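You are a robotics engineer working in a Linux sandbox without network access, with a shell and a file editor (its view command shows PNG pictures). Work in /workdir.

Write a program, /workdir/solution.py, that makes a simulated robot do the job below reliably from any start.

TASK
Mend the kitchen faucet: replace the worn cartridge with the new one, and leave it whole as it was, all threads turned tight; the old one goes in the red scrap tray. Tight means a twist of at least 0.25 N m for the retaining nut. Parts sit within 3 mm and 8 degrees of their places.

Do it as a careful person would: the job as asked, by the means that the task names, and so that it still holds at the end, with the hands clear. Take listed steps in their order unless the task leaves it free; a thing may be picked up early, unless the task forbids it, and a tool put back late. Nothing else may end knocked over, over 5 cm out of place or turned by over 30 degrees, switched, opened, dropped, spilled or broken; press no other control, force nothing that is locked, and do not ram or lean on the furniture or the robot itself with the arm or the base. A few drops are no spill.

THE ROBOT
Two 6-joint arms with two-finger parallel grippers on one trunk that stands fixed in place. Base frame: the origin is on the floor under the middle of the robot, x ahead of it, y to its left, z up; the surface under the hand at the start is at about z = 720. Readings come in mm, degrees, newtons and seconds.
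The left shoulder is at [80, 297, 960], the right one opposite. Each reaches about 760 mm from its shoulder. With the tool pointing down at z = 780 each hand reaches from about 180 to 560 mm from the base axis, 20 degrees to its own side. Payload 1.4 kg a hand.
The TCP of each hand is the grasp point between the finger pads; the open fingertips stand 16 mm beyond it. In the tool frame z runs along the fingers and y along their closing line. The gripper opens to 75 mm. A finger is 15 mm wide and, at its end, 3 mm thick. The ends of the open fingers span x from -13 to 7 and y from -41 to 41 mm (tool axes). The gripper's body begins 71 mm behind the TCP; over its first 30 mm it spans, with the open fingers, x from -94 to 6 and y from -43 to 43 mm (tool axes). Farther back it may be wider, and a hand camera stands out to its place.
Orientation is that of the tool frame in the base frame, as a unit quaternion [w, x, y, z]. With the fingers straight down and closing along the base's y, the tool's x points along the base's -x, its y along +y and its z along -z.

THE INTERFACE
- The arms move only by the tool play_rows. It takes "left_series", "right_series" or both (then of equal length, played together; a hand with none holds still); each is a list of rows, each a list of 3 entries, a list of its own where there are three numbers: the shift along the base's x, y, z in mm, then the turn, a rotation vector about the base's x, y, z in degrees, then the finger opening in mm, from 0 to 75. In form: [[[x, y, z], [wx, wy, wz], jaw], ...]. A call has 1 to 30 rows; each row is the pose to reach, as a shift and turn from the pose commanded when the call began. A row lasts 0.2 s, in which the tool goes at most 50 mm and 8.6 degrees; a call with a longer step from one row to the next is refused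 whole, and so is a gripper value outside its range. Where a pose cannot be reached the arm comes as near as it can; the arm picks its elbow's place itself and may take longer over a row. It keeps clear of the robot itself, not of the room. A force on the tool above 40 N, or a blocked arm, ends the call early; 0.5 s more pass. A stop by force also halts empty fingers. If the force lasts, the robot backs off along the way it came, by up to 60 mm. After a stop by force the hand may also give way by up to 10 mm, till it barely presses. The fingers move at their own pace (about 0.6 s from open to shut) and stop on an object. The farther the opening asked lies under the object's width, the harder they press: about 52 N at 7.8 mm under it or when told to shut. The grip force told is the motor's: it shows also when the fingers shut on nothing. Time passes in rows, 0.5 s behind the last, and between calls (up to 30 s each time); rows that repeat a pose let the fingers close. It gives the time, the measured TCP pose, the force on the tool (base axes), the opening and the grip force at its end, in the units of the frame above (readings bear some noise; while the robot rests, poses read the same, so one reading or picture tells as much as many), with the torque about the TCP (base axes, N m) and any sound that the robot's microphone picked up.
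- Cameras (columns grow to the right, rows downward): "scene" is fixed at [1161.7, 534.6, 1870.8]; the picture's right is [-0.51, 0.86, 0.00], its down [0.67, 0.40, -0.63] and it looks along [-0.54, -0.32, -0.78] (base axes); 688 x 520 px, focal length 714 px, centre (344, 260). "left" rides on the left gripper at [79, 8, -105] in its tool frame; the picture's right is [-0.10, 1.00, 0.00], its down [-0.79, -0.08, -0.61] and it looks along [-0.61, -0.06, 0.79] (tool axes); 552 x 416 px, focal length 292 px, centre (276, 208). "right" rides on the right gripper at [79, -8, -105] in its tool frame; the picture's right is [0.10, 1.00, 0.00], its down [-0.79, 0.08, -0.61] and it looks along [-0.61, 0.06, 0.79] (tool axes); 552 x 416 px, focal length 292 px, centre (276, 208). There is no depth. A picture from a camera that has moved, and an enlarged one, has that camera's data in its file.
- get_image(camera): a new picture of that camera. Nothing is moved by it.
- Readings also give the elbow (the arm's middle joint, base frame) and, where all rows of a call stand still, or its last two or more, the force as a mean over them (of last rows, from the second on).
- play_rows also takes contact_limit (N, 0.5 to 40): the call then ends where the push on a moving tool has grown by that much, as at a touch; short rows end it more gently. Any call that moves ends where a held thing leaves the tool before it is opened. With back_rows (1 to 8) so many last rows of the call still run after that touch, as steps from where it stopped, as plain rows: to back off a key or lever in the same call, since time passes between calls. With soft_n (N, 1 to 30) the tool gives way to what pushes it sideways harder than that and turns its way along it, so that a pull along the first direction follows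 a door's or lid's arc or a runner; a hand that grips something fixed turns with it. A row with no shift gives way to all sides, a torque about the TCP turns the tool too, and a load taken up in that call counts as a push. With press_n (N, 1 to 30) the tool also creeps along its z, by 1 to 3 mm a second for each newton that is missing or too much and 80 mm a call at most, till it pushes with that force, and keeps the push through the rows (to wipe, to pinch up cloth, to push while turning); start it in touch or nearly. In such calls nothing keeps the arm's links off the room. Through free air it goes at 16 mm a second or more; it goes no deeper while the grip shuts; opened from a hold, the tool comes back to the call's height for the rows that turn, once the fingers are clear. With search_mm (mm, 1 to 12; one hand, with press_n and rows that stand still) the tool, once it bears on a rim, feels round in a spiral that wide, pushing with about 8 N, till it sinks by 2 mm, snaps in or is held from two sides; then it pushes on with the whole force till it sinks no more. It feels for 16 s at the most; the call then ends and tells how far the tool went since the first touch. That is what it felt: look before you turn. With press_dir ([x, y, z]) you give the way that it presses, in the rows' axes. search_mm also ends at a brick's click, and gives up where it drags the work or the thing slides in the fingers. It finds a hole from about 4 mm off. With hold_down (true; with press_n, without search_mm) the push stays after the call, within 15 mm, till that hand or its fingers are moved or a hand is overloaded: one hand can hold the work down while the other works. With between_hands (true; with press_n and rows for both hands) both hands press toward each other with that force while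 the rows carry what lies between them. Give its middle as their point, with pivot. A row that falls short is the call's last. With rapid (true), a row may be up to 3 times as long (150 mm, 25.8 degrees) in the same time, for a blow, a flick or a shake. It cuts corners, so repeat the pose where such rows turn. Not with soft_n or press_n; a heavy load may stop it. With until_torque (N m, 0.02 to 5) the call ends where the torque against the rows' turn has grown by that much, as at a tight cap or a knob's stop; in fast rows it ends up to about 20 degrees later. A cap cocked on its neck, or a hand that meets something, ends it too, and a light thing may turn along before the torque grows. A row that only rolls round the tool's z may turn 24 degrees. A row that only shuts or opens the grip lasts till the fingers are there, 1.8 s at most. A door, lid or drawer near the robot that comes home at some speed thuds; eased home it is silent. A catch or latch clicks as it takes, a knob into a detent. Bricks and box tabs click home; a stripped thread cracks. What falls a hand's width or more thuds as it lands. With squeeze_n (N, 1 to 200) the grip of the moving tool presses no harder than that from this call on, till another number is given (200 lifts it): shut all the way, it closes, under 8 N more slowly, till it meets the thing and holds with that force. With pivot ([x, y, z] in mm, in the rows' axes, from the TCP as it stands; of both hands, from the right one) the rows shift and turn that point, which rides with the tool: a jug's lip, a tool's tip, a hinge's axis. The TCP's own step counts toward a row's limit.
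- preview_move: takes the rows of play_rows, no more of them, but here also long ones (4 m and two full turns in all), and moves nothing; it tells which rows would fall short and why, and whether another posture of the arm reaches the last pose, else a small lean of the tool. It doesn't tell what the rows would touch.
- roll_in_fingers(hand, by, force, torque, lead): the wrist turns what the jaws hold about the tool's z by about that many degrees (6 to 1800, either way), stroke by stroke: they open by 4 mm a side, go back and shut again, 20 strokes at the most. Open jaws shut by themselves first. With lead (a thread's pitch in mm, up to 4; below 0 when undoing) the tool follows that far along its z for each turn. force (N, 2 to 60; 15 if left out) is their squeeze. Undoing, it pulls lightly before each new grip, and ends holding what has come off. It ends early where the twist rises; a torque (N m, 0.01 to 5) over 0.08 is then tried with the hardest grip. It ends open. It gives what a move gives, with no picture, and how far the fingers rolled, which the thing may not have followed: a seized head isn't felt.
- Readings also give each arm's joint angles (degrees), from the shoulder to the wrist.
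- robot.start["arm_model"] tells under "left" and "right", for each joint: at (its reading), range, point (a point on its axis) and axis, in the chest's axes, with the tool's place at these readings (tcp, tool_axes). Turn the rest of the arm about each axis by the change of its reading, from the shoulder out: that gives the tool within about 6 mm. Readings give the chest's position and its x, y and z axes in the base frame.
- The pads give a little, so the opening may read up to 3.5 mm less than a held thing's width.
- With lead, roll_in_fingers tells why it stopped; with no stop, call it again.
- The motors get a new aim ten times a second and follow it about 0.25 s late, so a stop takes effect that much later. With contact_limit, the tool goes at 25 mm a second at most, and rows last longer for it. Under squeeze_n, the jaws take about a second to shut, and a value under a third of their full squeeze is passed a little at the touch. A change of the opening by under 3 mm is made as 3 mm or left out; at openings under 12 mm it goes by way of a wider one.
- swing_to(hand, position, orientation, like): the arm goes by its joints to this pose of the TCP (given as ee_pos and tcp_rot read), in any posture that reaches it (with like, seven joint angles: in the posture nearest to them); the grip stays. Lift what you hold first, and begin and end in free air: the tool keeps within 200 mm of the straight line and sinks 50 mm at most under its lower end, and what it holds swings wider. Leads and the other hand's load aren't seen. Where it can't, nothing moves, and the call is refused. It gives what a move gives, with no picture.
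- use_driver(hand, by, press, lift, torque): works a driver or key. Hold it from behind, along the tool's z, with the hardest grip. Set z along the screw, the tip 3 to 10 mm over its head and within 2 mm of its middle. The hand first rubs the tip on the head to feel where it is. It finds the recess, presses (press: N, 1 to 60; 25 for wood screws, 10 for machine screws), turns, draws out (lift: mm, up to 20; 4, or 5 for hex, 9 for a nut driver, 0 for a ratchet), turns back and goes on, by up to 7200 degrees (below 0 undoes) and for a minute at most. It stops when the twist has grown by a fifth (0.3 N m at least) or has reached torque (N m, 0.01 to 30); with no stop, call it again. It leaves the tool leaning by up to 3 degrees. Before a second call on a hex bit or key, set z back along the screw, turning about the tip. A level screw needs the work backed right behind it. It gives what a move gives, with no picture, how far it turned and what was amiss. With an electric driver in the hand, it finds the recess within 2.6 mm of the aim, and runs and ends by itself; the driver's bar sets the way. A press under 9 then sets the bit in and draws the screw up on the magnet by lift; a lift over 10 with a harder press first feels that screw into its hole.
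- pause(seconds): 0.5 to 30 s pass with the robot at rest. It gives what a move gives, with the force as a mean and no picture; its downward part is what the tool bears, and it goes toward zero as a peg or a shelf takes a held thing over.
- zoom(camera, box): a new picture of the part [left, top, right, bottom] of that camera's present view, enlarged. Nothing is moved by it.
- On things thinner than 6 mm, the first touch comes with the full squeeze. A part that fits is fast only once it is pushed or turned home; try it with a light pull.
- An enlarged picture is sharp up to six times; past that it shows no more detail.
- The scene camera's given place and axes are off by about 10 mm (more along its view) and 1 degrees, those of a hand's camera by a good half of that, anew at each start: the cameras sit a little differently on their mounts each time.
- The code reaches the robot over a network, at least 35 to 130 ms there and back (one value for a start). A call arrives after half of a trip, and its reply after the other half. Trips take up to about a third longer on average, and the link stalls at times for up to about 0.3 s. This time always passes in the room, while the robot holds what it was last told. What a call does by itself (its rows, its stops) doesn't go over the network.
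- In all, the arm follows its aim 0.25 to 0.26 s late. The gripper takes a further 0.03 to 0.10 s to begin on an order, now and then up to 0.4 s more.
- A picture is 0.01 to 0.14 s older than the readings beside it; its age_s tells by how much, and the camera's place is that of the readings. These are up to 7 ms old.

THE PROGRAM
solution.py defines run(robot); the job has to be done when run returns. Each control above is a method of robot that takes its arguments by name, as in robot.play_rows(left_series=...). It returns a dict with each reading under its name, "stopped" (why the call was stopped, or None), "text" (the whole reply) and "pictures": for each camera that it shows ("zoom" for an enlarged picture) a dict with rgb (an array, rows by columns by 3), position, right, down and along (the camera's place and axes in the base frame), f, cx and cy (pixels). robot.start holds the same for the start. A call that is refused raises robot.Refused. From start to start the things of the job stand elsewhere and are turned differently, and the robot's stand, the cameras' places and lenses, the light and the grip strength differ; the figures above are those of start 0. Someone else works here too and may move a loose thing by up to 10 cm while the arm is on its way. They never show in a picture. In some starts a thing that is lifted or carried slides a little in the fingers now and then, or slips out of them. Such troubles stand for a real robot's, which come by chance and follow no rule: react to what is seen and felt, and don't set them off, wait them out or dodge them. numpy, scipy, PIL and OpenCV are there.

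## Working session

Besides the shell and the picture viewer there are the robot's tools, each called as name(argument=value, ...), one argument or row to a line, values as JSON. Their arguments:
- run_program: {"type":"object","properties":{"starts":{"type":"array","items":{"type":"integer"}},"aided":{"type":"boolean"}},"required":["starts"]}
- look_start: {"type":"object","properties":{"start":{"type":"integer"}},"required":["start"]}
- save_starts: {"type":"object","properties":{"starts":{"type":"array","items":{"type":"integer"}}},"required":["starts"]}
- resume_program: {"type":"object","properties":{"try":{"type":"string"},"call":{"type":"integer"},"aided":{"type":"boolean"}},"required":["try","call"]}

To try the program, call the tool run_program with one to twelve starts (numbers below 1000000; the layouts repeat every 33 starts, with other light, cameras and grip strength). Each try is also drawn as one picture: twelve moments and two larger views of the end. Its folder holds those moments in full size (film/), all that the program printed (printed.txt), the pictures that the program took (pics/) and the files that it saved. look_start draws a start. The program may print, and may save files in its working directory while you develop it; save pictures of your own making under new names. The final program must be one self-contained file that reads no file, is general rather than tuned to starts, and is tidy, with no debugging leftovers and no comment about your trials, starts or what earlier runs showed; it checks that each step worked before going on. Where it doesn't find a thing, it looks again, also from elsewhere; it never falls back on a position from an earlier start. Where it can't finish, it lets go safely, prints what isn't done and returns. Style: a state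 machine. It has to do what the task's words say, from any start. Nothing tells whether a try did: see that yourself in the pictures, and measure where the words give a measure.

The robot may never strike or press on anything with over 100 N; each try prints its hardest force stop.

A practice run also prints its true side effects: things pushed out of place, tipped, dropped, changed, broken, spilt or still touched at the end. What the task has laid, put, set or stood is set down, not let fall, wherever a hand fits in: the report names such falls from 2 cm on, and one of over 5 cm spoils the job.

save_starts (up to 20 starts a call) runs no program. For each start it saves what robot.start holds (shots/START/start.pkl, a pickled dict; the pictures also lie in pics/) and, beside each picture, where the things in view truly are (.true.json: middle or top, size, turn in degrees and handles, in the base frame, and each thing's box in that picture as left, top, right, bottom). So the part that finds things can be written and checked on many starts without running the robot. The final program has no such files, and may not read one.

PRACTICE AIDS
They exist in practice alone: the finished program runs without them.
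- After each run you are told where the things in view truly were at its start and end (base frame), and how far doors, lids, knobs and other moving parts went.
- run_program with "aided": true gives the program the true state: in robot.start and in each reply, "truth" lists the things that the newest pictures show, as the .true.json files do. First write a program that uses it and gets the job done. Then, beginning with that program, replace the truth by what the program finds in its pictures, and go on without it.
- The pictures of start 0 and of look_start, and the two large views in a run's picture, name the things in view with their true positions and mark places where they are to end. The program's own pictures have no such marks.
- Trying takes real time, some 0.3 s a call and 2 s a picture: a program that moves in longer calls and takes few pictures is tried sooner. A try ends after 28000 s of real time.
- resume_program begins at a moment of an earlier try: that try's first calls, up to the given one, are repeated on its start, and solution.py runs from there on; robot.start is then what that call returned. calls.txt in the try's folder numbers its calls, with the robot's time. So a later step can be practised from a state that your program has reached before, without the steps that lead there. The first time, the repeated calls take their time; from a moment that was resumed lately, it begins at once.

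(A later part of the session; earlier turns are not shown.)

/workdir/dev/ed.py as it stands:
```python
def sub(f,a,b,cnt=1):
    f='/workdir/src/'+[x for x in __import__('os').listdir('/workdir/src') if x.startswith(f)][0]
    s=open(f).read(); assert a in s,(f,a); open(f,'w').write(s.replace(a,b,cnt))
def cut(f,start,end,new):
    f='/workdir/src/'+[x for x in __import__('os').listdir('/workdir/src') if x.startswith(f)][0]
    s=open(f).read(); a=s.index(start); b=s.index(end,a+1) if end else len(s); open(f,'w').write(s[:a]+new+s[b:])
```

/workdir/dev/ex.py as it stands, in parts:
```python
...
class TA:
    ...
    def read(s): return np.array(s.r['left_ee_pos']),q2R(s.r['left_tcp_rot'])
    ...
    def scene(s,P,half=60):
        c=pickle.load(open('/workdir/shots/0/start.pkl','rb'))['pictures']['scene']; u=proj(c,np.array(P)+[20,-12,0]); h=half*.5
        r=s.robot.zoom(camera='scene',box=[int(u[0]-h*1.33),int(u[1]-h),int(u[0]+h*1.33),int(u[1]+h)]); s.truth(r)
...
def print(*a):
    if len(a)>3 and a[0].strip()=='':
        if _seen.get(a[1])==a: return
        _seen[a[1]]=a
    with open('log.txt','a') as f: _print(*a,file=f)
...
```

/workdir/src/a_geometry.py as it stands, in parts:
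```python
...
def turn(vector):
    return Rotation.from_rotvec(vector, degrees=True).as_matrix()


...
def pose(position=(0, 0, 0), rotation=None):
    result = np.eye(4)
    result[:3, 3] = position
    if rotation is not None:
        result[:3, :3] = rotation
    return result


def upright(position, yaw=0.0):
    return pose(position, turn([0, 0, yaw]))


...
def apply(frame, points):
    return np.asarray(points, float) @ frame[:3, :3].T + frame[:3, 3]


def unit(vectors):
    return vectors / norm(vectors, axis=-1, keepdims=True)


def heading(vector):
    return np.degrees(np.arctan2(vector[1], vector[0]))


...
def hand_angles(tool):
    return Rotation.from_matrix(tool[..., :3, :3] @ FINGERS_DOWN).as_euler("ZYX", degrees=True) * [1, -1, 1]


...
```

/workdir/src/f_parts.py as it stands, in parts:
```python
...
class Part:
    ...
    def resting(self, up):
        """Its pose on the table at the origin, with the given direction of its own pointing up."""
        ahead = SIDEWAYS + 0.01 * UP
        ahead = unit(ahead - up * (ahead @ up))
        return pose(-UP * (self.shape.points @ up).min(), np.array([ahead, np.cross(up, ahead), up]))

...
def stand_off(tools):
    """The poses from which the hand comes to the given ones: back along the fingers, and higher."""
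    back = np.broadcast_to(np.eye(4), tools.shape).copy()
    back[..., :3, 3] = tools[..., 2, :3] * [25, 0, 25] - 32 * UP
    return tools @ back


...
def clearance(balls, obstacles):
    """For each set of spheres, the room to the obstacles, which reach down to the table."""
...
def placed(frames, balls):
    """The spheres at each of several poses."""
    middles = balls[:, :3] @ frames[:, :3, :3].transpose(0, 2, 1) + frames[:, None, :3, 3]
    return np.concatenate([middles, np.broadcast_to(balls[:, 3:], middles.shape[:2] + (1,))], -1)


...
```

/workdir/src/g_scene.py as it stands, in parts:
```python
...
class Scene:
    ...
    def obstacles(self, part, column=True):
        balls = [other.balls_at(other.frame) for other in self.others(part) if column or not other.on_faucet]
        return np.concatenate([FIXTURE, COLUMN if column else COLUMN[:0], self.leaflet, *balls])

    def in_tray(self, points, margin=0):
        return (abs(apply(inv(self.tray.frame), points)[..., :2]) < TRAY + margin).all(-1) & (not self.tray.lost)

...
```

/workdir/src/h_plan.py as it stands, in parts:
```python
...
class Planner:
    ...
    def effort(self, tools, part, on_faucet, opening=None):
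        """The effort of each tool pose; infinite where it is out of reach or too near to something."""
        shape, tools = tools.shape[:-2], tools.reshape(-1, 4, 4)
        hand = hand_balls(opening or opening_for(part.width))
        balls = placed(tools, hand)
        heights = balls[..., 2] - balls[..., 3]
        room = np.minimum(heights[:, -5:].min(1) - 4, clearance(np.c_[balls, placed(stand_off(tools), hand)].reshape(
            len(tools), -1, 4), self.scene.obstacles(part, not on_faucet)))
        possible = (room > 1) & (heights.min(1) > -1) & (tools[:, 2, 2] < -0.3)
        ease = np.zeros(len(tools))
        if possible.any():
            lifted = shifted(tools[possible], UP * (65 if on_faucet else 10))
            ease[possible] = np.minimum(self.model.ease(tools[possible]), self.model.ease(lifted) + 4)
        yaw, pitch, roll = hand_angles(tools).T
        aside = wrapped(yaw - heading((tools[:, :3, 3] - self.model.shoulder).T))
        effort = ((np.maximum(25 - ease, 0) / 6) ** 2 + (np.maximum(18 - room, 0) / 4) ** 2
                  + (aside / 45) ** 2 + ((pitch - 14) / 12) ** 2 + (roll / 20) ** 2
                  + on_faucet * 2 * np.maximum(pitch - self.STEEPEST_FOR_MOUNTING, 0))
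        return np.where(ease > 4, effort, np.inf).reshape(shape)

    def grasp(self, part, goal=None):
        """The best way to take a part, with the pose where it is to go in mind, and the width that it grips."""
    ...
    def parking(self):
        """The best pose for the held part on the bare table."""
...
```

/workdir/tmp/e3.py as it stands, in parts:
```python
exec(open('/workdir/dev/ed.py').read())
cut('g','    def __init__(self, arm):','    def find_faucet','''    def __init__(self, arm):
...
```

```bash
cd /workdir; cat src/i_*.py; cat tmp/plan.py; cat dev/lg.py dev/show.py
```

```text
# ---------------------------------------------------------------- the job

class State(Enum):
    (PARK_RIGHT_ARM, CALIBRATE, SURVEY, NEXT_STEP, TAKE, UNSCREW, LIFT, PUT_ASIDE, SCRAP, MOUNT, PUSH_HOME,
     SNAP_ON, SCREW_ON, TIGHTEN, RELEASE, CHECK, RECOVER, FINISH, GIVE_UP, END) = range(20)


class Job:
    """The state machine. Each state has a method of its name, which returns the next state."""

    TRIES = 9
    TIGHT = 0.45
    TASKS = {State.PUT_ASIDE: "take the {} off", State.SCRAP: "put the {} in the scrap tray",
             State.MOUNT: "mount the {}"}

    def __init__(self, robot):
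        self.robot = robot
        self.arm = Arm(robot)
        self.scene = scene = Scene(self.arm)
        self.planner = Planner(scene)
        covers = scene.parts[:5]
        self.steps = ([(part, State.PUT_ASIDE) for part in covers] + [(scene.worn, State.SCRAP)]
                      + [(part, State.MOUNT) for part in [scene.new] + covers[::-1]])
        self.state, self.part, self.purpose, self.goal = State.PARK_RIGHT_ARM, None, None, None
        self.failed, self.troubles, self.takes = None, [], 0
        self.take_anew = self.fast = False

    def run(self):
        while self.state is not State.END:
            self.advance()

    def advance(self):
        try:
            self.state = getattr(self, self.state.name.lower())()
        except (Trouble, ValueError, self.robot.Refused) as trouble:
            self.troubles.append(trouble)
            if self.scene.held:
                self.scene.held.frame = self.scene.held_frame
                if isinstance(trouble, Slipped):
                    self.scene.held.lost, self.scene.held = True, None
            if self.state is not State.RECOVER:
                self.failed = self.state
            self.state = State.RECOVER if len(self.troubles) <= self.TRIES else State.GIVE_UP

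    # ---- getting ready

    def park_right_arm(self):
        here = tool_reading(self.arm.reply, "right")
        rows = as_rows(here, between(here, hand_pose([240, -400, 1020], -35, 15), 35, 7), WIDE_OPEN)
        self.arm.reply = self.robot.play_rows(right_series=rows)
        if self.arm.reply["right_ee_pos"][1] > -330:
            raise Trouble("the right arm does not get out of the way")
        return State.CALIBRATE

    def calibrate(self):
        self.scene.calibrate()
        return State.SURVEY

    def survey(self):
        self.scene.survey()
        return State.NEXT_STEP

    def next_step(self):
        self.troubles, self.takes = [], 0
        if not self.steps:
            return State.FINISH
        self.part, self.purpose = self.steps[0]
        if self.purpose is State.SCRAP:
            self.scene.overlook(self.scene.tray.frame[:3, 3])
            self.scene.find(self.scene.tray, by_colour=True)
        return State.TAKE

    # ---- picking up

    def take(self):
        arm, scene, part = self.arm, self.scene, self.part
        self.takes, self.fast, self.take_anew = self.takes + 1, False, part.fallen
        if self.takes > self.TRIES:
            raise Trouble(f"the {part.name} does not stay where it belongs")
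        goal = {State.MOUNT: part.seat, State.SCRAP: scene.tray.frame}.get(self.purpose)
        grasp, width = self.planner.grasp(part, goal)
        arm.opening, tool = opening_for(width), part.frame @ grasp
        scene.travel(stand_off(tool))
        for near in (False, True):
            before = part.frame
            if not scene.see(part):
                raise Trouble(f"the {part.name} is not where it was")
            change = turn_vector(part.frame[:3, :3] @ before[:3, :3].T)
            if part.fallen:
                tool = part.turned(pose((part.frame - before)[:3] @ [*part.middle * UP, 1]) @ before, change * UP) @ grasp
            elif norm(change) < 20:
                tool = part.frame @ grasp
            else:
                arm.move(stand_off(tool))
                return State.TAKE
            if not near and not arm.move(stand_off(tool), tool @ pose(-3 * UP), step=10, contact_limit=12):
                raise Trouble(f"the fingers met something on their way to the {part.name}")
            grasp = inv(part.frame) @ tool
        for rise in (0, 1.5, 3):
            arm.settle(shifted(tool, rise * UP), 1.2, tries=4)
            if scene.grip(part, width):
                return State.UNSCREW if part is scene.nut and part.on_faucet else State.LIFT
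            if arm.gap < width:
                break
            arm.grip(opening_for(width))
        raise Trouble(f"the fingers have not got the {part.name}")

    def unscrew(self):
        arm = self.arm
        sweep = self.planner.sweep(self.part)
        for _ in range(60 // (len(sweep) - 1)):
            self.regrip(sweep[0])
            arm.move(*sweep[1:], twist=7.9)
            level = arm.tool[2, 3]
            arm.nudge(7 * UP, step=2)
            if arm.tool[2, 3] > level + 3.2:
                return State.LIFT
        raise Trouble("the nut does not come off")

    def regrip(self, tool):
        """Lets go of the nut, goes round it to a new pose and takes it again."""
        arm, scene, nut = self.arm, self.scene, self.part
        scene.let_go()
        arm.move(tool)
        arm.settle(tool, 2.0, tries=2)
        nut.frame = upright(nut.seat[:3, 3] + 3 * UP, hand_angles(arm.tool)[0])
        if not scene.grip(nut, nut.width):
            raise Trouble("the fingers have not got the nut")

    def lift(self):
        arm, part = self.arm, self.part
        if part.on_faucet:
            if not arm.nudge(max(part.clear - (arm.aim @ inv(self.scene.grasp))[2, 3], 0) * UP, step=4):
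                raise Trouble(f"the {part.name} does not come off")
        else:
            arm.nudge(25 * UP, step=8)
        self.scene.see_held()
        return State.PUT_ASIDE if self.take_anew else self.purpose

    # ---- putting down

    def set_down(self, goal):
        arm, scene = self.arm, self.scene
        scene.see_held()
        arm.move(shifted(goal, 8 * UP) @ scene.grasp, step=8, contact_limit=12)
        for _ in range(3):
            arm.press([goal @ scene.grasp] * 15, 3)
            if (arm.tool - goal @ scene.grasp)[2, 3] < 3.5:
                return State.RELEASE
        raise Trouble(f"something is under the {scene.held.name}")

    def put_aside(self):
        goal = self.planner.parking()
        self.scene.travel(shifted(goal, 45 * UP) @ self.scene.grasp)
        self.scene.check_free(goal)
        return self.set_down(goal)

    def scrap(self):
        scene, tray = self.scene, self.scene.tray
        goal = self.planner.turned(shifted(tray.frame, TRAY_FLOOR * UP))
        if goal is None:
            return State.PUT_ASIDE
        scene.travel(shifted(goal, 55 * UP) @ scene.grasp)
        if not scene.see(tray):
            scene.find(tray, by_colour=True)
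            raise Trouble("the scrap tray is not where it was")
        goal[:2, 3] = tray.frame[:2, 3]
        self.arm.move(shifted(goal, 50 * UP) @ scene.grasp)
        self.fast = True
        return self.set_down(goal)

    # ---- mounting

    def mount(self):
        """Starts the part in its close fit: aslant, so that it finds the middle by itself."""
        arm, scene, part = self.arm, self.scene, self.part
        self.goal, arm.snapped = self.planner.turned(part.seat), False
        if self.goal is None:
            return State.PUT_ASIDE
        scene.travel(self.tool_at(part.clear))
        if not scene.see_held():
            raise Trouble(f"the {part.name} cannot be made out in the fingers")
        arm.settle(self.tool_at(part.clear - 3), 1.5)
        way = along(hand_angles(arm.tool)[0]) * (-1 if part is scene.new else 1)
        for _ in range(5):
            arm.move(self.tool_at(part.entry + 5, -2.5 * way, 6), step=5, contact_limit=8)
            scene.see_held()
            arm.settle(self.tool_at(part.entry + 5, -2.5 * way, 6), 1.5, tries=2)
            slides = np.interp(range(30), [5, 12, 20, 23], [-2.5, 2.5, 2.5, 0])
            slants = np.interp(range(30), [12, 20], [6, 0])
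            arm.press([self.tool_at(part.entry, slide * way, slant) for slide, slant in zip(slides, slants)], 3)
            scene.see_held()
            if part.frame[2, 3] < part.entry - 2.5:
                return State.PUSH_HOME
            arm.move(self.tool_at(part.entry + 9))
        raise Trouble(f"the {part.name} does not go on")

    def tool_at(self, height, aside=0.0, slant=0.0, twist=0.0):
        """The tool's pose when the held part is so high over the faucet, and so far off."""
        lean = turn(slant * along(hand_angles(self.goal @ self.scene.grasp)[0] - 90))
        return pose(aside + height * UP, lean @ turn(twist * UP) @ self.goal[:3, :3]) @ self.scene.grasp

    def push_home(self):
        """Works the part down with a wiggle, wider and firmer each time."""
        arm, scene, part = self.arm, self.scene, self.part
        home = part.seat[2, 3] + (6 if part is scene.nut else 0)
        for force, twist in ((3, 4), (3, 8), (4, 12), (6, 6), (9, 6), (12, 4), (None, None)):
            if part.frame[2, 3] < home + 1.6:
                self.fast = part not in (scene.nut, scene.dome)
                return {scene.nut: State.SCREW_ON, scene.dome: State.SNAP_ON}.get(part, State.RELEASE)
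            if force:
                sizes = np.interp(range(30), [2, 8, 20, 25], [0, 1, 1, 0])
                twists = (twist if part is scene.new else 4) * np.sin(np.arange(30) / 3)
                arm.press([self.tool_at(part.frame[2, 3], 1.8 * size * along(40.0 * row), 0, size * twists[row])
                           for row, size in enumerate(sizes)], force)
                scene.see_held()
        part.key_votes[0] -= 0.5
        raise Trouble(f"the {part.name} does not go home")

    def snap_on(self):
        for force in (8, 14, 20, 26, 30):
            if not self.arm.snapped:
                self.arm.press([self.tool_at(self.part.seat[2, 3])] * 12, force)
        if not self.arm.snapped:
            raise Trouble("the dome does not snap home")
        self.fast = True
        return State.RELEASE

    def screw_on(self):
        sweep = self.planner.sweep(self.part)[::-1]
        for _ in range(60 // (len(sweep) - 1)):
            self.regrip(sweep[0])
            if not self.arm.move(*shifted(sweep[1:], -2.5 * UP), twist=4.4, until_torque=0.25):
                return State.TIGHTEN
        raise Trouble("the nut does not come down")

    def tighten(self):
        """Twists the nut in small steps, till the hand at rest bears well over the twist that is asked."""
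        arm = self.arm
        self.part.frame = self.scene.held_frame
        self.regrip(self.planner.sweep(self.part)[-1])
        slack, start = np.clip(arm.twist, 0, 0.1), arm.aim
        for angle in np.arange(2, 30, 2):
            arm.follow([pose(rotation=turn(-angle * UP)) @ start] * 5)
            if arm.twist - slack > self.TIGHT:
                self.fast = True
                return State.RELEASE
        raise Trouble("the nut is not yet tight")

    # ---- ending a step

    def release(self):
        arm, scene, part = self.arm, self.scene, self.part
        scene.let_go()
        part.lost = not part.on_faucet and part.frame[2, :3] @ part.rests[0][0] < 0.99
        arm.move(stand_off(arm.aim), step=15)
        return State.CHECK

    def check(self):
        """Looks where the part is, and whether that ends the step."""
        scene, part = self.scene, self.part
        scene.find(part)
        if self.purpose is State.MOUNT:
            done = self.fast and part.seated
        elif self.purpose is State.SCRAP:
            done = (self.fast or self.troubles[2:]) and scene.in_tray(apply(part.frame, part.middle), -15)
        else:
            done = (not part.fallen and apply(part.frame, part.shape.points)[:, 2].min() < 8
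                    and not scene.in_tray(part.frame[:3, 3]))
        if not done:
            return State.TAKE
        self.steps.pop(0)
        return State.NEXT_STEP

    def recover(self):
        """Chooses where to take the work up again after a trouble."""
        if self.failed in (State.PARK_RIGHT_ARM, State.CALIBRATE, State.SURVEY, State.NEXT_STEP, State.FINISH):
            return self.failed
        if not self.scene.held:
            self.arm.grip(max(self.arm.opening, opening_for(self.part.width)))
            self.arm.move(stand_off(self.arm.aim), step=15)
            return State.CHECK
        if self.failed is State.TIGHTEN:
            return State.SCREW_ON
        if self.failed in (State.UNSCREW, State.SCREW_ON, State.RELEASE):
            return State.RELEASE
        self.take_anew |= self.failed in (State.MOUNT, State.PUSH_HOME, State.SNAP_ON)
        return State.LIFT

    # ---- ending the job

    def finish(self):
        self.scene.overlook(60 * UP)
        print("The faucet is mended, and the worn cartridge is in the scrap tray.")
        return State.END

    def give_up(self):
        """Sets down what is held, takes the hand away and tells what is left."""
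        arm, scene = self.arm, self.scene
        with suppress(Trouble, ValueError, self.robot.Refused):
            if scene.held and not (scene.held.on_faucet and scene.held.frame[2, 3] < scene.held.entry):
                self.put_aside()
        with suppress(Trouble, ValueError, self.robot.Refused):
            if scene.held:
                arm.nudge(-UP * max(scene.held_frame[2, 3], 0), step=5, contact_limit=6)
        with suppress(Trouble, ValueError, self.robot.Refused):
            arm.grip(opening_for(arm.gap))
            arm.nudge(UP * max(230 - arm.tool[2, 3], 0))
        print(f"Stopped, because {self.troubles[-1]}. Not done:")
        for part, purpose in self.steps:
            print("-", self.TASKS[purpose].format(part.name))
        return State.END


def run(robot):
    Job(robot).run()
exec(open('/workdir/dev/hooks.py').read())
M=module(); globals().update({k:v for k,v in vars(M).items() if not k.startswith('__')})
class R: pass
for s in [int(a) for a in sys.argv[1:]] or range(20):
    r=R(); r.start=pickle.load(open(f'shots/{s}/start.pkl','rb'))
    T={t['name']:t for c in ('scene','left','right') for t in json.load(open(f'shots/{s}/pics/000_{c}.true.json'))['things']}
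    F=np.r_[T['dome cover']['centre'][:2],720]
    a=Arm(r); S=Scene(a); P=Planner(S); a.model.fitted[:3]=F
    lever,dome,limit,nut,nylon,worn,new,tray=S.parts
    new.frame=upright(np.r_[T['new cartridge']['centre'][:2],720]-F,T['new cartridge']['yaw']-90)
    tray.frame=upright(np.r_[T['scrap tray']['centre'][:2],720]-F,T['scrap tray']['yaw'])
    G=S.GRID; x,y=G[...,0],G[...,1]
    L=T['faucet leaflet']; Lf=upright(np.r_[L['centre'][:2],720]-F,L['yaw']); q=apply(inv(Lf),G)
    paper=(abs(q[...,0])<210)&(abs(q[...,1])<96.5); q2=apply(inv(tray.frame),G)
    S.bare=(x>-220)&(y<200)&~((x>200)&(abs(y)<135))&~((abs(x)<78)&(abs(y)<64))&~(q[...,1]>-96.5)&~((abs(q2[...,0])<72)&(abs(q2[...,1])<56))&(norm(G-new.frame[:3,3],axis=2)>25)
    depth=4*ndimage.distance_transform_edt(paper)[::3,::3]
    S.leaflet=np.c_[G[::3,::3][depth>0,:2],np.minimum(2.75*depth[depth>0],265)-25,np.full((depth>0).sum(),6)]
    print('start',s,'F',F[:2],'new',new.frame[:2,3],T['new cartridge']['yaw'],'tray',tray.frame[:2,3]); t0=time.time()
    def d(T,part,on): return '%s e%.0f c%.1f'%(hand_angles(T).round().astype(int)[:2].tolist(),a.model.ease([T])[0],P.effort(T[None],part,on)[0])
    def pick(part,goal):
        g=P.grasp(part,goal); S.held,S.grasp=part,g; return d(part.frame@g,part,part.on_faucet)
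    def park(part):
        f=P.parking(); part.frame=f; S.held=None; return ' park %s %s'%(f[:2,3].round().astype(int).tolist(),d(f@S.grasp,part,False))
    try:
        for part in S.parts[:5]:
            if part is nut:
                w=P.sweep(nut); print('   sweep',d(w[0],nut,True),d(w[-1],nut,True))
            o=pick(part,None)+park(part)
            if part in(lever,nylon) or len(sys.argv)>1: print('  ',part.name,o)
        goal=shifted(tray.frame,4*UP); o=pick(worn,goal); f=P.turned(goal); print('   worn',o,d(f@S.grasp,worn,False)); worn.frame=f
        for part in [new]+S.parts[4::-1]:
            o=''
            for k in range(3):
                o+=' pick '+pick(part,part.seat); f=P.turned(part.seat)
                if f is not None: o+=' seat '+d(f@S.grasp,part,True); part.frame=f; break
                o+=park(part)
            if part in(new,lever) or len(sys.argv)>1: print('  ',part.name,o)
    except Trouble as e: print('   TROUBLE',e)
    print('   t %.0f'%(time.time()-t0))
"""lg.py run start first last [regex to drop]: compact log."""
import sys,re,glob
d=glob.glob('/workdir/runs/%03d_start%s'%(int(sys.argv[1]),sys.argv[2]))[0]; a,b=int(sys.argv[3]),int(sys.argv[4]); n=0
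for l in open(d+'/log.txt'):
    m=re.match(r'\s*(?:#|== |fit@)(\d+)',l); n=int(m.group(1)) if m else n
    if a<=n<=b and not(len(sys.argv)>5 and re.search(sys.argv[5],l)):
        l=re.sub(r'\s+',' ',l).replace('[ ','[').replace(' ]',']').replace('advance/','').replace('look_at/faucet_in ','').replace('. ',' ').replace('.]',']').replace(',','').strip()
        print(l[:210])
"""show.py run start first_call last_call [cols width]: montage of the program's pictures with its fits."""
import sys; exec(open('/workdir/dev/hooks.py').read())
run,start,a,b=int(sys.argv[1]),sys.argv[2],int(sys.argv[3]),int(sys.argv[4]); cols,w=(int(x) for x in (sys.argv[5:7] or (4,490)))
M=module(); d=glob.glob('/workdir/runs/%03d_start%s'%(run,start))[0]
F=pickle.load(open(d+'/fits.pkl','rb')) if os.path.exists(d+'/fits.pkl') else []
ims=[]
for v in views(M,run,start):
    if not a<=v.n<=b: continue
    im=overlay(M,v,[],'%d %s'%(v.n,v.who)); fs=[f for f in F if f[0]==v.n]
    best=[max(g,key=lambda f:f[2]) for g in ([f for f in fs if f[3]],[f for f in fs if not f[3]]) if g] if 'spot' not in v.who and 'overlook' not in v.who else fs
    for n,U,sc,g in best if not os.environ.get('RAW') else []:
        for u in U: cv2.circle(im,(int(u[0]*16-4),int(u[1]*16-4)),14,(255,0,255) if g else (0,255,0),-1,cv2.LINE_AA,3)
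        if len(U): cv2.putText(im,'%.2f'%sc,(int(U[:,0].max()*2),int(U[:,1].mean()*2)),0,1,(255,0,255) if g else (0,255,0),2)
    ims.append(im)
step=max(1,-(-len(ims)//30)); mont(ims[::step],'/workdir/tmp/m.png',cols,w)
```

```bash
cd /workdir; cat > tmp/e1.py <<'X'
exec(open('/workdir/dev/ed.py').read())
sub('h','''        room = np.minimum(heights[:, -5:].min(1) - 4, clearance(np.c_[balls, placed(stand_off(tools), hand)].reshape(
            len(tools), -1, 4), self.scene.obstacles(part, not on_faucet)))
''','''        swept = np.concatenate([balls, placed(stand_off(tools), hand)], 1)
        room = np.minimum(heights[:, -5:].min(1) - 4, clearance(swept, self.scene.obstacles(part, not on_faucet)))
''')
X
python tmp/e1.py
sed -i 's/g=P.grasp(part,goal); S.held,S.grasp=part,g; return/g,w=P.grasp(part,goal); S.held,S.grasp=part,g; a.reply=dict(a.reply,left_finger_gap=w); return/; s/^    lever,dome,limit,nut,nylon,worn,new,tray=S.parts/&; new.lost=tray.lost=False/' tmp/plan.py
(python tmp/plan.py 0 1 2 3 4 5 6 7 8 9 | grep -v -E "^   (dome|limit|nut) " > tmp/p1.txt 2>&1 &  python tmp/plan.py 10 11 12 13 14 15 16 17 18 19 | grep -v -E "^   (dome|limit|nut) " > tmp/p2.txt 2>&1; wait); cat tmp/p1.txt tmp/p2.txt | cut -c1-200
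```

```text
start 0 F [480. 120.] new [-55. 113.] 15.0 tray [-150. -150.]
   lever [-55, 16] e36 c0.5 park [-144, 48] [-50, 31] e34 c2.6
   sweep [-90, 16] e33 c2.3 [30, 16] e38 c1.4
   nylon ring [-20, 12] e38 c0.0 park [-176, 160] [-20, 12] e29 c0.1
   worn [-20, 16] e45 c0.0 [-63, 16] e59 c0.2
   new cartridge  pick [-105, 12] e22 c4.6 seat [60, 12] e26 c5.5
   nylon ring  pick [-10, 12] e29 c0.0 seat [-20, 12] e38 c0.0
   lever  pick [-51, 27] e38 c1.9 seat [-55, 12] e30 c1.2
   t 8
start 1 F [430. 120.] new [  -6. -124.] -120.0 tray [-150. -150.]
   lever [-55, 12] e38 c0.4 park [128, -64] [-51, 27] e26 c1.8
   sweep [-90, 12] e39 c2.1 [30, 12] e40 c1.6
   nylon ring [-30, 12] e45 c0.0 park [-16, 144] [-10, 12] e58 c0.0
   worn [-30, 16] e51 c0.0 [-63, 16] e63 c0.1
   new cartridge  pick [0, 12] e41 c0.8 seat [-60, 12] e42 c0.6
   nylon ring  pick [-10, 12] e58 c0.0 seat [-30, 12] e45 c0.0
   lever  pick [-51, 27] e26 c1.8 seat [-55, 12] e38 c0.4
   t 10
start 2 F [530. 170.] new [ 124. -111.] -60.0 tray [-150. -150.]
   lever [-55, 20] e35 c1.0 park [0, -208] [-49, 35] e40 c3.4
   sweep [-60, 16] e34 c1.0 [30, 16] e34 c1.1
   nylon ring [-20, 16] e39 c0.0 park [-176, 144] [-20, 16] e37 c0.5
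   worn [-20, 16] e39 c0.0 [-63, 16] e58 c0.4
   new cartridge  pick [-10, 40] e24 c4.8 park [80, 112] [-70, 40] e27 c7.0 pick [20, 20] e27 c0.5 seat [-40, 20] e44 c0.6
   nylon ring  pick [-20, 16] e37 c0.5 seat [-20, 16] e39 c0.0
   lever  pick [-49, 35] e40 c3.4 seat [-55, 20] e35 c1.0
   t 13
start 3 F [530. 220.] new [ 168. -144.] -36.0 tray [-150. -150.]
   lever [-55, 20] e35 c1.3 park [0, -192] [-49, 35] e53 c3.7
   sweep [-60, 16] e35 c1.3 [30, 16] e38 c0.8
   nylon ring [-10, 16] e41 c0.0 park [-176, 144] [-30, 16] e40 c0.9
   worn [-10, 16] e41 c0.0 [-63, 16] e62 c0.5
   new cartridge  pick [-16, 48] e22 c8.3 park [80, -112] [-80, 48] e26 c9.9 pick [10, 28] e24 c1.8 seat [-70, 28] e40 c3.2
   nylon ring  pick [-20, 16] e40 c0.8 seat [-10, 16] e41 c0.0
   lever  pick [-50, 31] e46 c2.5 seat [-55, 16] e30 c2.0
   t 13
start 4 F [430. 120.] new [  41. -162.] 8.0 tray [-150. -150.]
   lever [-55, 12] e38 c0.4 park [128, -64] [-51, 27] e26 c1.8
   sweep [-90, 12] e39 c2.1 [30, 12] e40 c1.6
   nylon ring [-30, 12] e45 c0.0 park [-16, 144] [-10, 12] e58 c0.0
   worn [-30, 16] e51 c0.0 [-63, 16] e63 c0.1
   new cartridge  pick [-112, 24] e21 c3.9 seat [60, 24] e26 c4.5
   nylon ring  pick [-10, 12] e58 c0.0 seat [-30, 12] e45 c0.0
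   lever  pick [-51, 27] e26 c1.8 seat [-55, 12] e38 c0.4
   t 9
start 5 F [430. 120.] new [ 82. -91.] 135.0 tray [-150. -150.]
   lever [-55, 12] e38 c0.4 park [-16, -208] [-51, 27] e57 c1.5
   sweep [-90, 12] e39 c2.1 [30, 12] e40 c1.6
   nylon ring [-30, 12] e45 c0.0 park [-128, 80] [-10, 12] e33 c0.1
   worn [-30, 16] e51 c0.0 [-63, 16] e63 c0.1
   new cartridge  pick [-55, 16] e32 c0.3 seat [-10, 16] e50 c0.2
   nylon ring  pick [-10, 16] e29 c0.1 seat [-30, 16] e51 c0.0
   lever  pick [-52, 23] e49 c0.9 seat [-55, 8] e32 c0.8
   t 12
start 6 F [530. 220.] new [ 139. -104.] -84.0 tray [-150. -150.]
   lever [-55, 20] e35 c1.3 park [-160, 32] [-49, 35] e42 c4.2
   sweep [-60, 16] e35 c1.3 [30, 16] e38 c0.8
   nylon ring [-10, 16] e42 c0.0 park [80, 112] [10, 16] e16 c2.3
   worn [-10, 16] e41 c0.0 [-63, 16] e62 c0.5
   new cartridge  pick [-4, 40] e27 c4.8 park [64, -176] [-40, 40] e51 c4.8 pick [-10, 28] e22 c1.7 seat [-70, 28] e40 c3.2
   nylon ring  pick [10, 20] e31 c0.3 seat [-10, 20] e49 c0.3
   lever  pick [-49, 35] e42 c4.2 seat [-55, 20] e35 c1.3
   t 13
start 7 F [530. 170.] new [ 111. -107.] -28.0 tray [-150. -150.]
   lever [-55, 20] e35 c1.0 park [0, -192] [-49, 35] e44 c3.6
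   sweep [-60, 16] e34 c1.0 [30, 16] e34 c1.1
   nylon ring [-20, 16] e39 c0.0 park [-176, 144] [-20, 16] e37 c0.5
   worn [-20, 16] e39 c0.0 [-63, 16] e58 c0.4
   new cartridge  pick [-18, 36] e24 c3.9 park [80, 112] [-70, 36] e24 c5.7 pick [30, 20] e25 c0.8 seat [-70, 20] e34 c1.7
   nylon ring  pick [-20, 16] e37 c0.5 seat [-20, 16] e39 c0.0
   lever  pick [-49, 35] e44 c3.6 seat [-55, 20] e35 c1.0
   t 14
start 8 F [530. 120.] new [ -39. -155.] 146.0 tray [-150. -150.]
   lever [-55, 20] e33 c1.0 park [-160, 32] [-49, 35] e40 c3.7
   sweep [-60, 20] e39 c1.0 [30, 20] e34 c1.6
   nylon ring [-20, 16] e36 c0.0 park [-176, 160] [-40, 16] e38 c0.7
   worn [-20, 16] e36 c0.0 [-63, 16] e53 c0.3
   new cartridge  pick [-44, 20] e32 c0.3 seat [-10, 20] e43 c0.3
   nylon ring  pick [-30, 16] e38 c0.4 seat [-20, 16] e36 c0.0
   lever  pick [-49, 35] e40 c3.7 seat [-55, 20] e33 c1.0
   t 12
start 9 F [430. 120.] new [  80. -139.] -135.0 tray [-150. -150.]
   lever [-55, 12] e38 c0.4 park [-16, -192] [-51, 27] e61 c1.5
   sweep [-90, 12] e39 c2.1 [30, 12] e40 c1.6
   nylon ring [-30, 12] e45 c0.0 park [-128, 80] [-10, 12] e33 c0.1
   worn [-30, 16] e51 c0.0 [-63, 16] e63 c0.1
   new cartridge  pick [-5, 20] e24 c0.7 seat [-50, 20] e55 c0.5
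   nylon ring  pick [-10, 16] e29 c0.1 seat [-30, 16] e51 c0.0
   lever  pick [-52, 23] e54 c0.9 seat [-55, 8] e32 c0.8
   t 9
start 10 F [430. 120.] new [ 130. -116.] -127.0 tray [-150. -150.]
   lever [-55, 12] e38 c0.4 park [-32, -208] [-51, 27] e62 c1.5
   sweep [-90, 12] e39 c2.1 [30, 12] e40 c1.6
   nylon ring [-30, 12] e45 c0.0 park [-128, 80] [-10, 12] e33 c0.1
   worn [-30, 16] e51 c0.0 [-63, 16] e63 c0.1
   new cartridge  pick [-7, 28] e28 c1.6 seat [-60, 28] e63 c1.9
   nylon ring  pick [-10, 16] e29 c0.1 seat [-30, 16] e51 c0.0
   lever  pick [-52, 23] e54 c0.9 seat [-55, 8] e32 c0.8
   t 8
start 11 F [530.  70.] new [ -24. -151.] -58.0 tray [-150. -150.]
   lever [-55, 24] e38 c1.1 park [-144, 32] [-48, 38] e43 c4.8
   sweep [-90, 32] e33 c4.4 [30, 32] e40 c3.8
   nylon ring [-30, 20] e40 c0.3 park [-176, 160] [-10, 20] e34 c0.3
   worn [-30, 20] e39 c0.3 [-63, 20] e54 c0.4
   new cartridge  pick [-28, 28] e28 c1.4 park [16, -96] [-50, 28] e28 c1.5 pick [10, 32] e22 c3.5 seat [-90, 32] e31 c4.7
   nylon ring  pick [-10, 20] e34 c0.3 seat [-30, 20] e40 c0.3
   lever  pick [-48, 38] e43 c4.8 seat [-55, 24] e38 c1.1
   t 14
start 12 F [430. 170.] new [ 170. -170.] -115.0 tray [-150. -150.]
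   lever [-55, 12] e39 c0.7 park [16, -208] [-51, 27] e59 c1.5
   sweep [-90, 12] e40 c2.5 [30, 12] e44 c1.2
   nylon ring [-20, 12] e47 c0.0 park [128, 80] [0, 12] e40 c0.0
   worn [-20, 16] e53 c0.0 [-63, 16] e55 c0.2
   new cartridge  pick [-25, 32] e17 c4.0 seat [-90, 32] e39 c4.8
   nylon ring  pick [-10, 12] e40 c0.0 seat [-20, 12] e47 c0.0
   lever  pick [-52, 23] e51 c0.9 seat [-55, 8] e34 c0.9
   t 10
start 13 F [480.  70.] new [ 121. -170.] 16.0 tray [ -19. -137.]
   lever [-55, 16] e34 c0.5 park [-144, -208] [-50, 31] e65 c2.3
   sweep [-90, 20] e34 c2.1 [30, 20] e36 c2.0
   nylon ring [-30, 16] e41 c0.0 park [-160, 144] [-10, 16] e32 c0.1
   worn [-30, 20] e48 c0.3 [-25, 20] e32 c0.4
   new cartridge  pick [-34, 44] e9 c13.4 park [160, 144] [50, 44] e23 c8.1 pick [-40, 28] e20 c2.7 seat [40, 28] e34 c3.7
   nylon ring  pick [-20, 16] e32 c0.0 seat [-30, 16] e41 c0.0
   lever  pick [-50, 31] e65 c2.3 seat [-55, 16] e34 c0.5
   t 12
start 14 F [430. 120.] new [ 194. -176.] -112.0 tray [  31. -145.]
   lever [-55, 12] e38 c0.4 park [-96, -208] [-51, 27] e70 c1.5
   sweep [-90, 12] e39 c2.1 [30, 12] e40 c1.6
   nylon ring [-30, 12] e45 c0.0 park [80, 128] [-10, 12] e54 c0.0
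   worn [-30, 16] e51 c0.0 [-50, 16] e39 c0.2
   new cartridge  pick [-32, 44] e17 c8.3 park [144, -80] [-80, 44] e38 c7.7 pick [-10, 24] e22 c1.2 seat [-30, 24] e64 c0.7
   nylon ring  pick [-10, 12] e54 c0.0 seat [-30, 12] e45 c0.0
   lever  pick [-52, 23] e67 c0.9 seat [-55, 8] e32 c0.8
   t 11
start 15 F [480. 120.] new [ 111. -104.] 176.0 tray [-150. -150.]
   lever [-55, 16] e36 c0.5 park [0, -192] [-50, 31] e45 c2.3
   sweep [-90, 16] e33 c2.3 [30, 16] e38 c1.4
   nylon ring [-20, 12] e38 c0.0 park [-160, 144] [0, 12] e33 c0.1
   worn [-20, 16] e45 c0.0 [-63, 16] e59 c0.2
   new cartridge  pick [-14, 32] e28 c2.4 seat [-10, 32] e67 c2.3
   nylon ring  pick [-10, 12] e33 c0.0 seat [-20, 12] e38 c0.0
   lever  pick [-51, 27] e36 c1.5 seat [-55, 12] e30 c1.2
   t 12
start 16 F [480. 120.] new [ 195. -180.] -159.0 tray [-150. -150.]
   lever [-55, 16] e36 c0.5 park [0, -192] [-50, 31] e45 c2.3
   sweep [-90, 16] e33 c2.3 [30, 16] e38 c1.4
   nylon ring [-20, 12] e38 c0.0 park [-160, 144] [0, 12] e33 c0.1
   worn [-20, 16] e45 c0.0 [-63, 16] e59 c0.2
   new cartridge  pick [-29, 56] e11 c17.9 park [80, -208] [-30, 56] e56 c13.2 pick [-40, 36] e19 c4.3 seat [-60, 36] e63 c8.0
   nylon ring  pick [-10, 12] e33 c0.0 seat [-20, 12] e38 c0.0
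   lever  pick [-51, 27] e36 c1.5 seat [-55, 12] e30 c1.2
   t 13
start 17 F [430. 170.] new [-100.   98.] 98.0 tray [-150. -150.]
   lever [-55, 12] e39 c0.7 park [-16, -192] [-51, 27] e67 c1.5
   sweep [-90, 12] e40 c2.5 [30, 12] e44 c1.2
   nylon ring [-20, 12] e47 c0.0 park [128, 80] [0, 12] e40 c0.0
   worn [-20, 16] e53 c0.0 [-63, 16] e55 c0.2
   new cartridge  pick [-52, 12] e38 c1.0 seat [30, 12] e42 c1.2
   nylon ring  pick [-10, 12] e40 c0.0 seat [-20, 12] e47 c0.0
   lever  pick [-52, 23] e64 c0.9 seat [-55, 8] e34 c0.9
   t 9
start 18 F [480. 120.] new [  42. -208.] 71.0 tray [-150. -150.]
   lever [-55, 16] e36 c0.5 park [-128, 48] [-50, 31] e38 c2.7
   sweep [-90, 16] e33 c2.3 [30, 16] e38 c1.4
   nylon ring [-20, 12] e38 c0.0 park [0, 128] [0, 12] e59 c0.1
   worn [-20, 16] e45 c0.0 [-63, 16] e59 c0.2
   new cartridge  pick [-59, 32] e25 c2.4 seat [50, 32] e35 c4.9
   nylon ring  pick [-10, 12] e59 c0.0 seat [-20, 12] e38 c0.0
   lever  pick [-51, 27] e42 c2.0 seat [-55, 12] e30 c1.2
   t 11
start 19 F [480. 120.] new [139. -44.] 112.0 tray [  47. -158.]
   lever [-55, 16] e36 c0.5 park [-160, -176] [-50, 31] e59 c2.3
   sweep [-90, 16] e33 c2.3 [30, 16] e38 c1.4
   nylon ring [-20, 12] e38 c0.0 park [-16, 144] [0, 12] e62 c0.0
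   worn [-20, 24] e59 c0.7 [-26, 24] e22 c1.0
   new cartridge  pick [-48, 32] e22 c2.8 seat [20, 32] e59 c3.2
   nylon ring  pick [-10, 12] e62 c0.0 seat [-20, 12] e38 c0.0
   lever  pick [-51, 27] e64 c1.5 seat [-55, 12] e30 c1.2
   t 12
```

```bash
cd /workdir; cat > tmp/fall.py <<'X'
exec(open('/workdir/tmp/plan.py').read().split("    try:")[0].replace("for s in [int(a) for a in sys.argv[1:]] or range(20):","for s in [int(sys.argv[1])]:"))
rng=np.random.default_rng(int(sys.argv[2]))
for part in [lever,dome,limit,nut,new]:
  keep=part.frame
  for up,_ in part.rests[1:]:
    for trial in range(3):
        while True:
            xy=rng.uniform([-180,-200],[150,150])
            if norm(xy)>120 and not S.in_tray(np.r_[xy,0],50) and clearance(np.array([[[*xy,0,30]]]),S.obstacles(part)*[1,1,0,1]+[0,0,1,0])[0]>15: break
        part.frame=upright([*xy,0],rng.uniform(0,360))@part.resting(up)
        o='%s up%s at%s head %.0f:'%(part.name,up.round(1),xy.round(),heading(part.frame[:3,0 if part is lever else 2])); t0=time.time()
        try:
          for k in range(4):
            if not part.fallen: break
            g,w=P.grasp(part,None); S.held,S.grasp=part,g; a.reply=dict(a.reply,left_finger_gap=w)
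            T=part.frame@g
            line=min(abs((part.frame[:3,:3]@h[1])@T[:3,1]-1) for h in part.handles)
            o+='\n      pick w%.0f %s z%.0f mis%.3f'%(w,hand_angles(T).round(),T[2,3],line)
            f=P.parking(); o+=' put %s %s up%s'%(f[:2,3].round(),hand_angles(f@g).round(),f[2,:3].round(2))
            best=max(part.rests,key=lambda r:r[0]@f[2,:3])[0]
            if part is not lever and abs(f[2,2])<0.6: best=unit(f[2,:3]*[1,1,0])
            v=np.cross(f[:3,:3]@best,UP); ang=np.degrees(np.arcsin(min(1,norm(v))))
            part.frame=pose(f[:3,3],turn(unit(v+1e-9)*ang)@f[:3,:3]); part.frame[2,3]-=apply(part.frame,part.shape.points)[:,2].min(); S.held=None
            o+=' falls %.0f'%ang
        except Trouble as e: o+=' TROUBLE %s'%e
        S.held=None
        print(o,' t%.0f'%(time.time()-t0))
  part.frame=keep
X
python tmp/fall.py 0 1 2>&1 | cut -c1-200
```

```text
start 0 F [480. 120.] new [-55. 113.] 15.0 tray [-150. -150.]
lever up[0.1 1.  0. ] at[-132.  132.] head 113:
      pick w7 [-77.  12.  -1.] z34 mis0.000 put [128.  80.] [-132.   13.   69.] up[-0.26  0.41  0.88] falls 24  t0
lever up[0.1 1.  0. ] at[-171.   64.] head -166:
      pick w7 [ 5.  8. -1.] z34 mis0.000 put [128.  80.] [-128.   13.   68.] up[-0.28  0.41  0.87] falls 24  t0
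lever up[0.1 1.  0. ] at[137.  54.] head -165:
      pick w7 [ 6. 20. -1.] z33 mis0.000 put [128.  80.] [-139.   13.   70.] up[-0.2  0.4  0.9] falls 24  t1
lever up[ 0.1 -1.   0. ] at[140. -19.] head 41: TROUBLE the hand cannot get at the lever  t0
lever up[ 0.1 -1.   0. ] at[ 22. 121.] head 14:
      pick w7 [24. 12. -1.] z34 mis0.000 put [-160.  144.] [-71.  -2.  66.] up[-0.23 -0.4   0.89] falls 24  t1
lever up[ 0.1 -1.   0. ] at[-153.   99.] head -51:
      pick w7 [-40.  40.  -2.] z32 mis0.000 put [-176.  128.] [-78.  -2.  66.] up[-0.4  -0.32  0.86] falls 20  t0
lever up[ 0.1  0.  -1. ] at[  96. -101.] head 77: TROUBLE the hand cannot get at the lever  t0
lever up[ 0.1  0.  -1. ] at[-172.   36.] head -29: TROUBLE the hand cannot get at the lever  t0
lever up[ 0.1  0.  -1. ] at[ 93. 110.] head -122:
      pick w14 [-122.   16.    0.] z20 mis0.000 put [ 48. 144.] [ 22.  12. -68.] up[ 0.13  0.9  -0.41] falls 24
      pick w7 [ 4. 16.  1.] z34 mis0.000 put [ 32. 128.] [ 14.  -2. -65.] up[-0.26  0.41  0.88] falls 24  t1
dome up[1. 0. 0.] at[-159.   89.] head 59:
      pick w56 [59. 20. -0.] z38 mis0.000 put [112. 128.] [-30.  20.  -0.] up[1. 0. 0.] falls 0
      pick w56 [-30.  20.  -0.] z38 mis0.000 put [112. 128.] [-30.  20.  -0.] up[1. 0. 0.] falls 0
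      pick w56 [-30.  20.  -0.] z38 mis0.000 put [112. 128.] [-30.  20.  -0.] up[1. 0. 0.] falls 0
      pick w56 [-30.  20.  -0.] z38 mis0.000 put [112. 128.] [-30.  20.  -0.] up[1. 0. 0.] falls 0  t3
dome up[1. 0. 0.] at[141.  71.] head -75:
      pick w56 [-75.  44.  -0.] z36 mis0.000 put [112. 128.] [-30.  44.  -0.] up[1. 0. 0.] falls 0
      pick w56 [-30.  20.  -0.] z38 mis0.000 put [112. 128.] [-30.  20.  -0.] up[1. 0. 0.] falls 0
      pick w56 [-30.  20.  -0.] z38 mis0.000 put [112. 128.] [-30.  20.  -0.] up[1. 0. 0.] falls 0
      pick w56 [-30.  20.  -0.] z38 mis0.000 put [112. 128.] [-30.  20.  -0.] up[1. 0. 0.] falls 0  t3
dome up[1. 0. 0.] at[123.  41.] head -180: TROUBLE the hand cannot get at the dome  t0
dome up[-0. -0. -1.] at[138. -59.] head 0:
      pick w56 [16. 48.  0.] z32 mis0.000 put [-144.  144.] [ 59. -42.   0.] up[ 0. -1.  0.] falls 0
      pick w56 [59. 48.  0.] z36 mis0.000 put [-160.  144.] [ 60. -42.  -0.] up[0. 0. 1.] falls 0  t4
dome up[-0. -0. -1.] at[142.  19.] head 0:
      pick w56 [-56.  48.  -0.] z32 mis0.000 put [-144.  144.] [ 61. -42.  -0.] up[-0.59  0.81  0.  ] falls 0
      pick w56 [61. 48. -0.] z36 mis0.000 put [-160.  144.] [ 56. -42.  -0.] up[0. 0. 1.] falls 0  t4
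dome up[-0. -0. -1.] at[-114.  146.] head 0:
      pick w56 [-51.  48.   0.] z32 mis0.000 put [-144.  144.] [ 61. -42.  -0.] up[-0.81  0.59  0.  ] falls 0
      pick w56 [61. 48. -0.] z36 mis0.000 put [-160.  144.] [ 54. -42.   0.] up[0. 0. 1.] falls 0  t2
limit ring up[1. 0. 0.] at[138. -11.] head -81:
      pick w38 [-81.  48.  -0.] z27 mis0.000 put [-144.   80.] [50. 48. -0.] up[1. 0. 0.] falls 0
      pick w38 [50. 20. -0.] z29 mis0.000 put [-144.  128.] [70. 20. -0.] up[1. 0. 0.] falls 0
      pick w38 [ 70. -40.  -0.] z27 mis0.000 put [ 96. 112.] [-30.  46.  -0.] up[0.07 0.   1.  ] falls 4  t4
limit ring up[1. 0. 0.] at[-128.  133.] head 56:
      pick w38 [ 56. -40.  -0.] z27 mis0.000 put [ 96. 112.] [-30.  46.  -0.] up[0.07 0.   1.  ] falls 4  t1
limit ring up[1. 0. 0.] at[136. 134.] head -73:
      pick w38 [-73.  36.  -0.] z28 mis0.000 put [-144.   64.] [50. 36. -0.] up[1. 0. 0.] falls 0
      pick w38 [50. 16. -0.] z30 mis0.000 put [-144.  112.] [70. 16. -0.] up[1. 0. 0.] falls 0
      pick w38 [ 70. -40.  -0.] z27 mis0.000 put [ 96. 112.] [-30.  46.  -0.] up[0.07 0.   1.  ] falls 4  t4
nut up[1. 0. 0.] at[-149.  137.] head -89:
      pick w49 [-89. -20.  -0.] z34 mis0.000 put [128. 112.] [-30.  50.  -0.] up[0.34 0.   0.94] falls 20  t1
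nut up[1. 0. 0.] at[-153.  124.] head -136:
      pick w49 [44. 48.  0.] z32 mis0.000 put [-144.  144.] [ 70. -38.   0.] up[0.07 0.   1.  ] falls 4  t1
nut up[1. 0. 0.] at[-169.   83.] head -77:
      pick w49 [-77.  12.  -0.] z35 mis0.000 put [ 96. 128.] [70. 12. -0.] up[1. 0. 0.] falls 0
      pick w49 [70. 12. -0.] z35 mis0.000 put [ 96. 128.] [70. 12. -0.] up[1. 0. 0.] falls 0
      pick w49 [70. 12. -0.] z35 mis0.000 put [ 96. 128.] [70. 12. -0.] up[1. 0. 0.] falls 0
      pick w49 [70. 12. -0.] z35 mis0.000 put [ 96. 128.] [70. 12. -0.] up[1. 0. 0.] falls 0  t5
nut up[-0. -0. -1.] at[122.  35.] head 0:
      pick w49 [-51.  40.   0.] z22 mis0.000 put [-160.  128.] [ 58. -46.  -0.] up[-0.5   0.86 -0.07] falls 4
      pick w49 [58. 48. -0.] z32 mis0.000 put [-144.  144.] [ 70. -38.  -0.] up[-0.03  0.06  1.  ] falls 4  t2
nut up[-0. -0. -1.] at[-158.  138.] head 0:
      pick w49 [-68.  44.   0.] z22 mis0.000 put [112. 128.] [101. -46.  -0.] up[-0.5   0.87  0.  ] falls 0
      pick w49 [-79.  24.   0.] z35 mis0.000 put [112. 128.] [-59.  24.   0.] up[-0.5   0.87  0.  ] falls 0
      pick w49 [-59.  20.   0.] z35 mis0.000 put [112. 128.] [-59.  20.   0.] up[-0.5   0.87  0.  ] falls 0
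      pick w49 [-59.  20.   0.] z35 mis0.000 put [112. 128.] [-59.  20.   0.] up[-0.5   0.87  0.  ] falls 0  t5
nut up[-0. -0. -1.] at[132. -78.] head 0:
      pick w49 [ 2. 40.  0.] z22 mis0.000 put [112. 128.] [101. -46.  -0.] up[ 0.    1.   -0.07] falls 4
      pick w49 [-79.  24.   0.] z35 mis0.000 put [112. 128.] [-59.  24.   0.] up[0. 1. 0.] falls 0
      pick w49 [-59.  20.   0.] z35 mis0.000 put [112. 128.] [-59.  20.   0.] up[0. 1. 0.] falls 0
      pick w49 [-59.  20.   0.] z35 mis0.000 put [112. 128.] [-59.  20.   0.] up[0. 1. 0.] falls 0  t5
new cartridge up[-1. -0. -0.] at[139. -40.] head -59:
      pick w24 [-59.  44.  -0.] z29 mis0.000 put [112. 144.] [-70.  44.   0.] up[-1.  0.  0.] falls 0
      pick w24 [-70.  28.   0.] z31 mis0.000 put [-144.  144.] [-90.  28.   0.] up[-1.  0.  0.] falls 0
      pick w24 [-90.  12.   0.] z31 mis0.000 put [-144.  144.] [-90.  12.   0.] up[-1.  0.  0.] falls 0
      pick w24 [-90.  12.   0.] z31 mis0.000 put [-144.  144.] [-90.  12.   0.] up[-1.  0.  0.] falls 0  t3
new cartridge up[-1. -0. -0.] at[133.  27.] head -149: TROUBLE the hand cannot get at the new cartridge  t0
new cartridge up[-1. -0. -0.] at[  86. -106.] head 102:
      pick w24 [-78.  32.   0.] z30 mis0.000 put [-160.  112.] [-130.  -58.    0.] up[0. 0. 1.] falls 0  t1
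```

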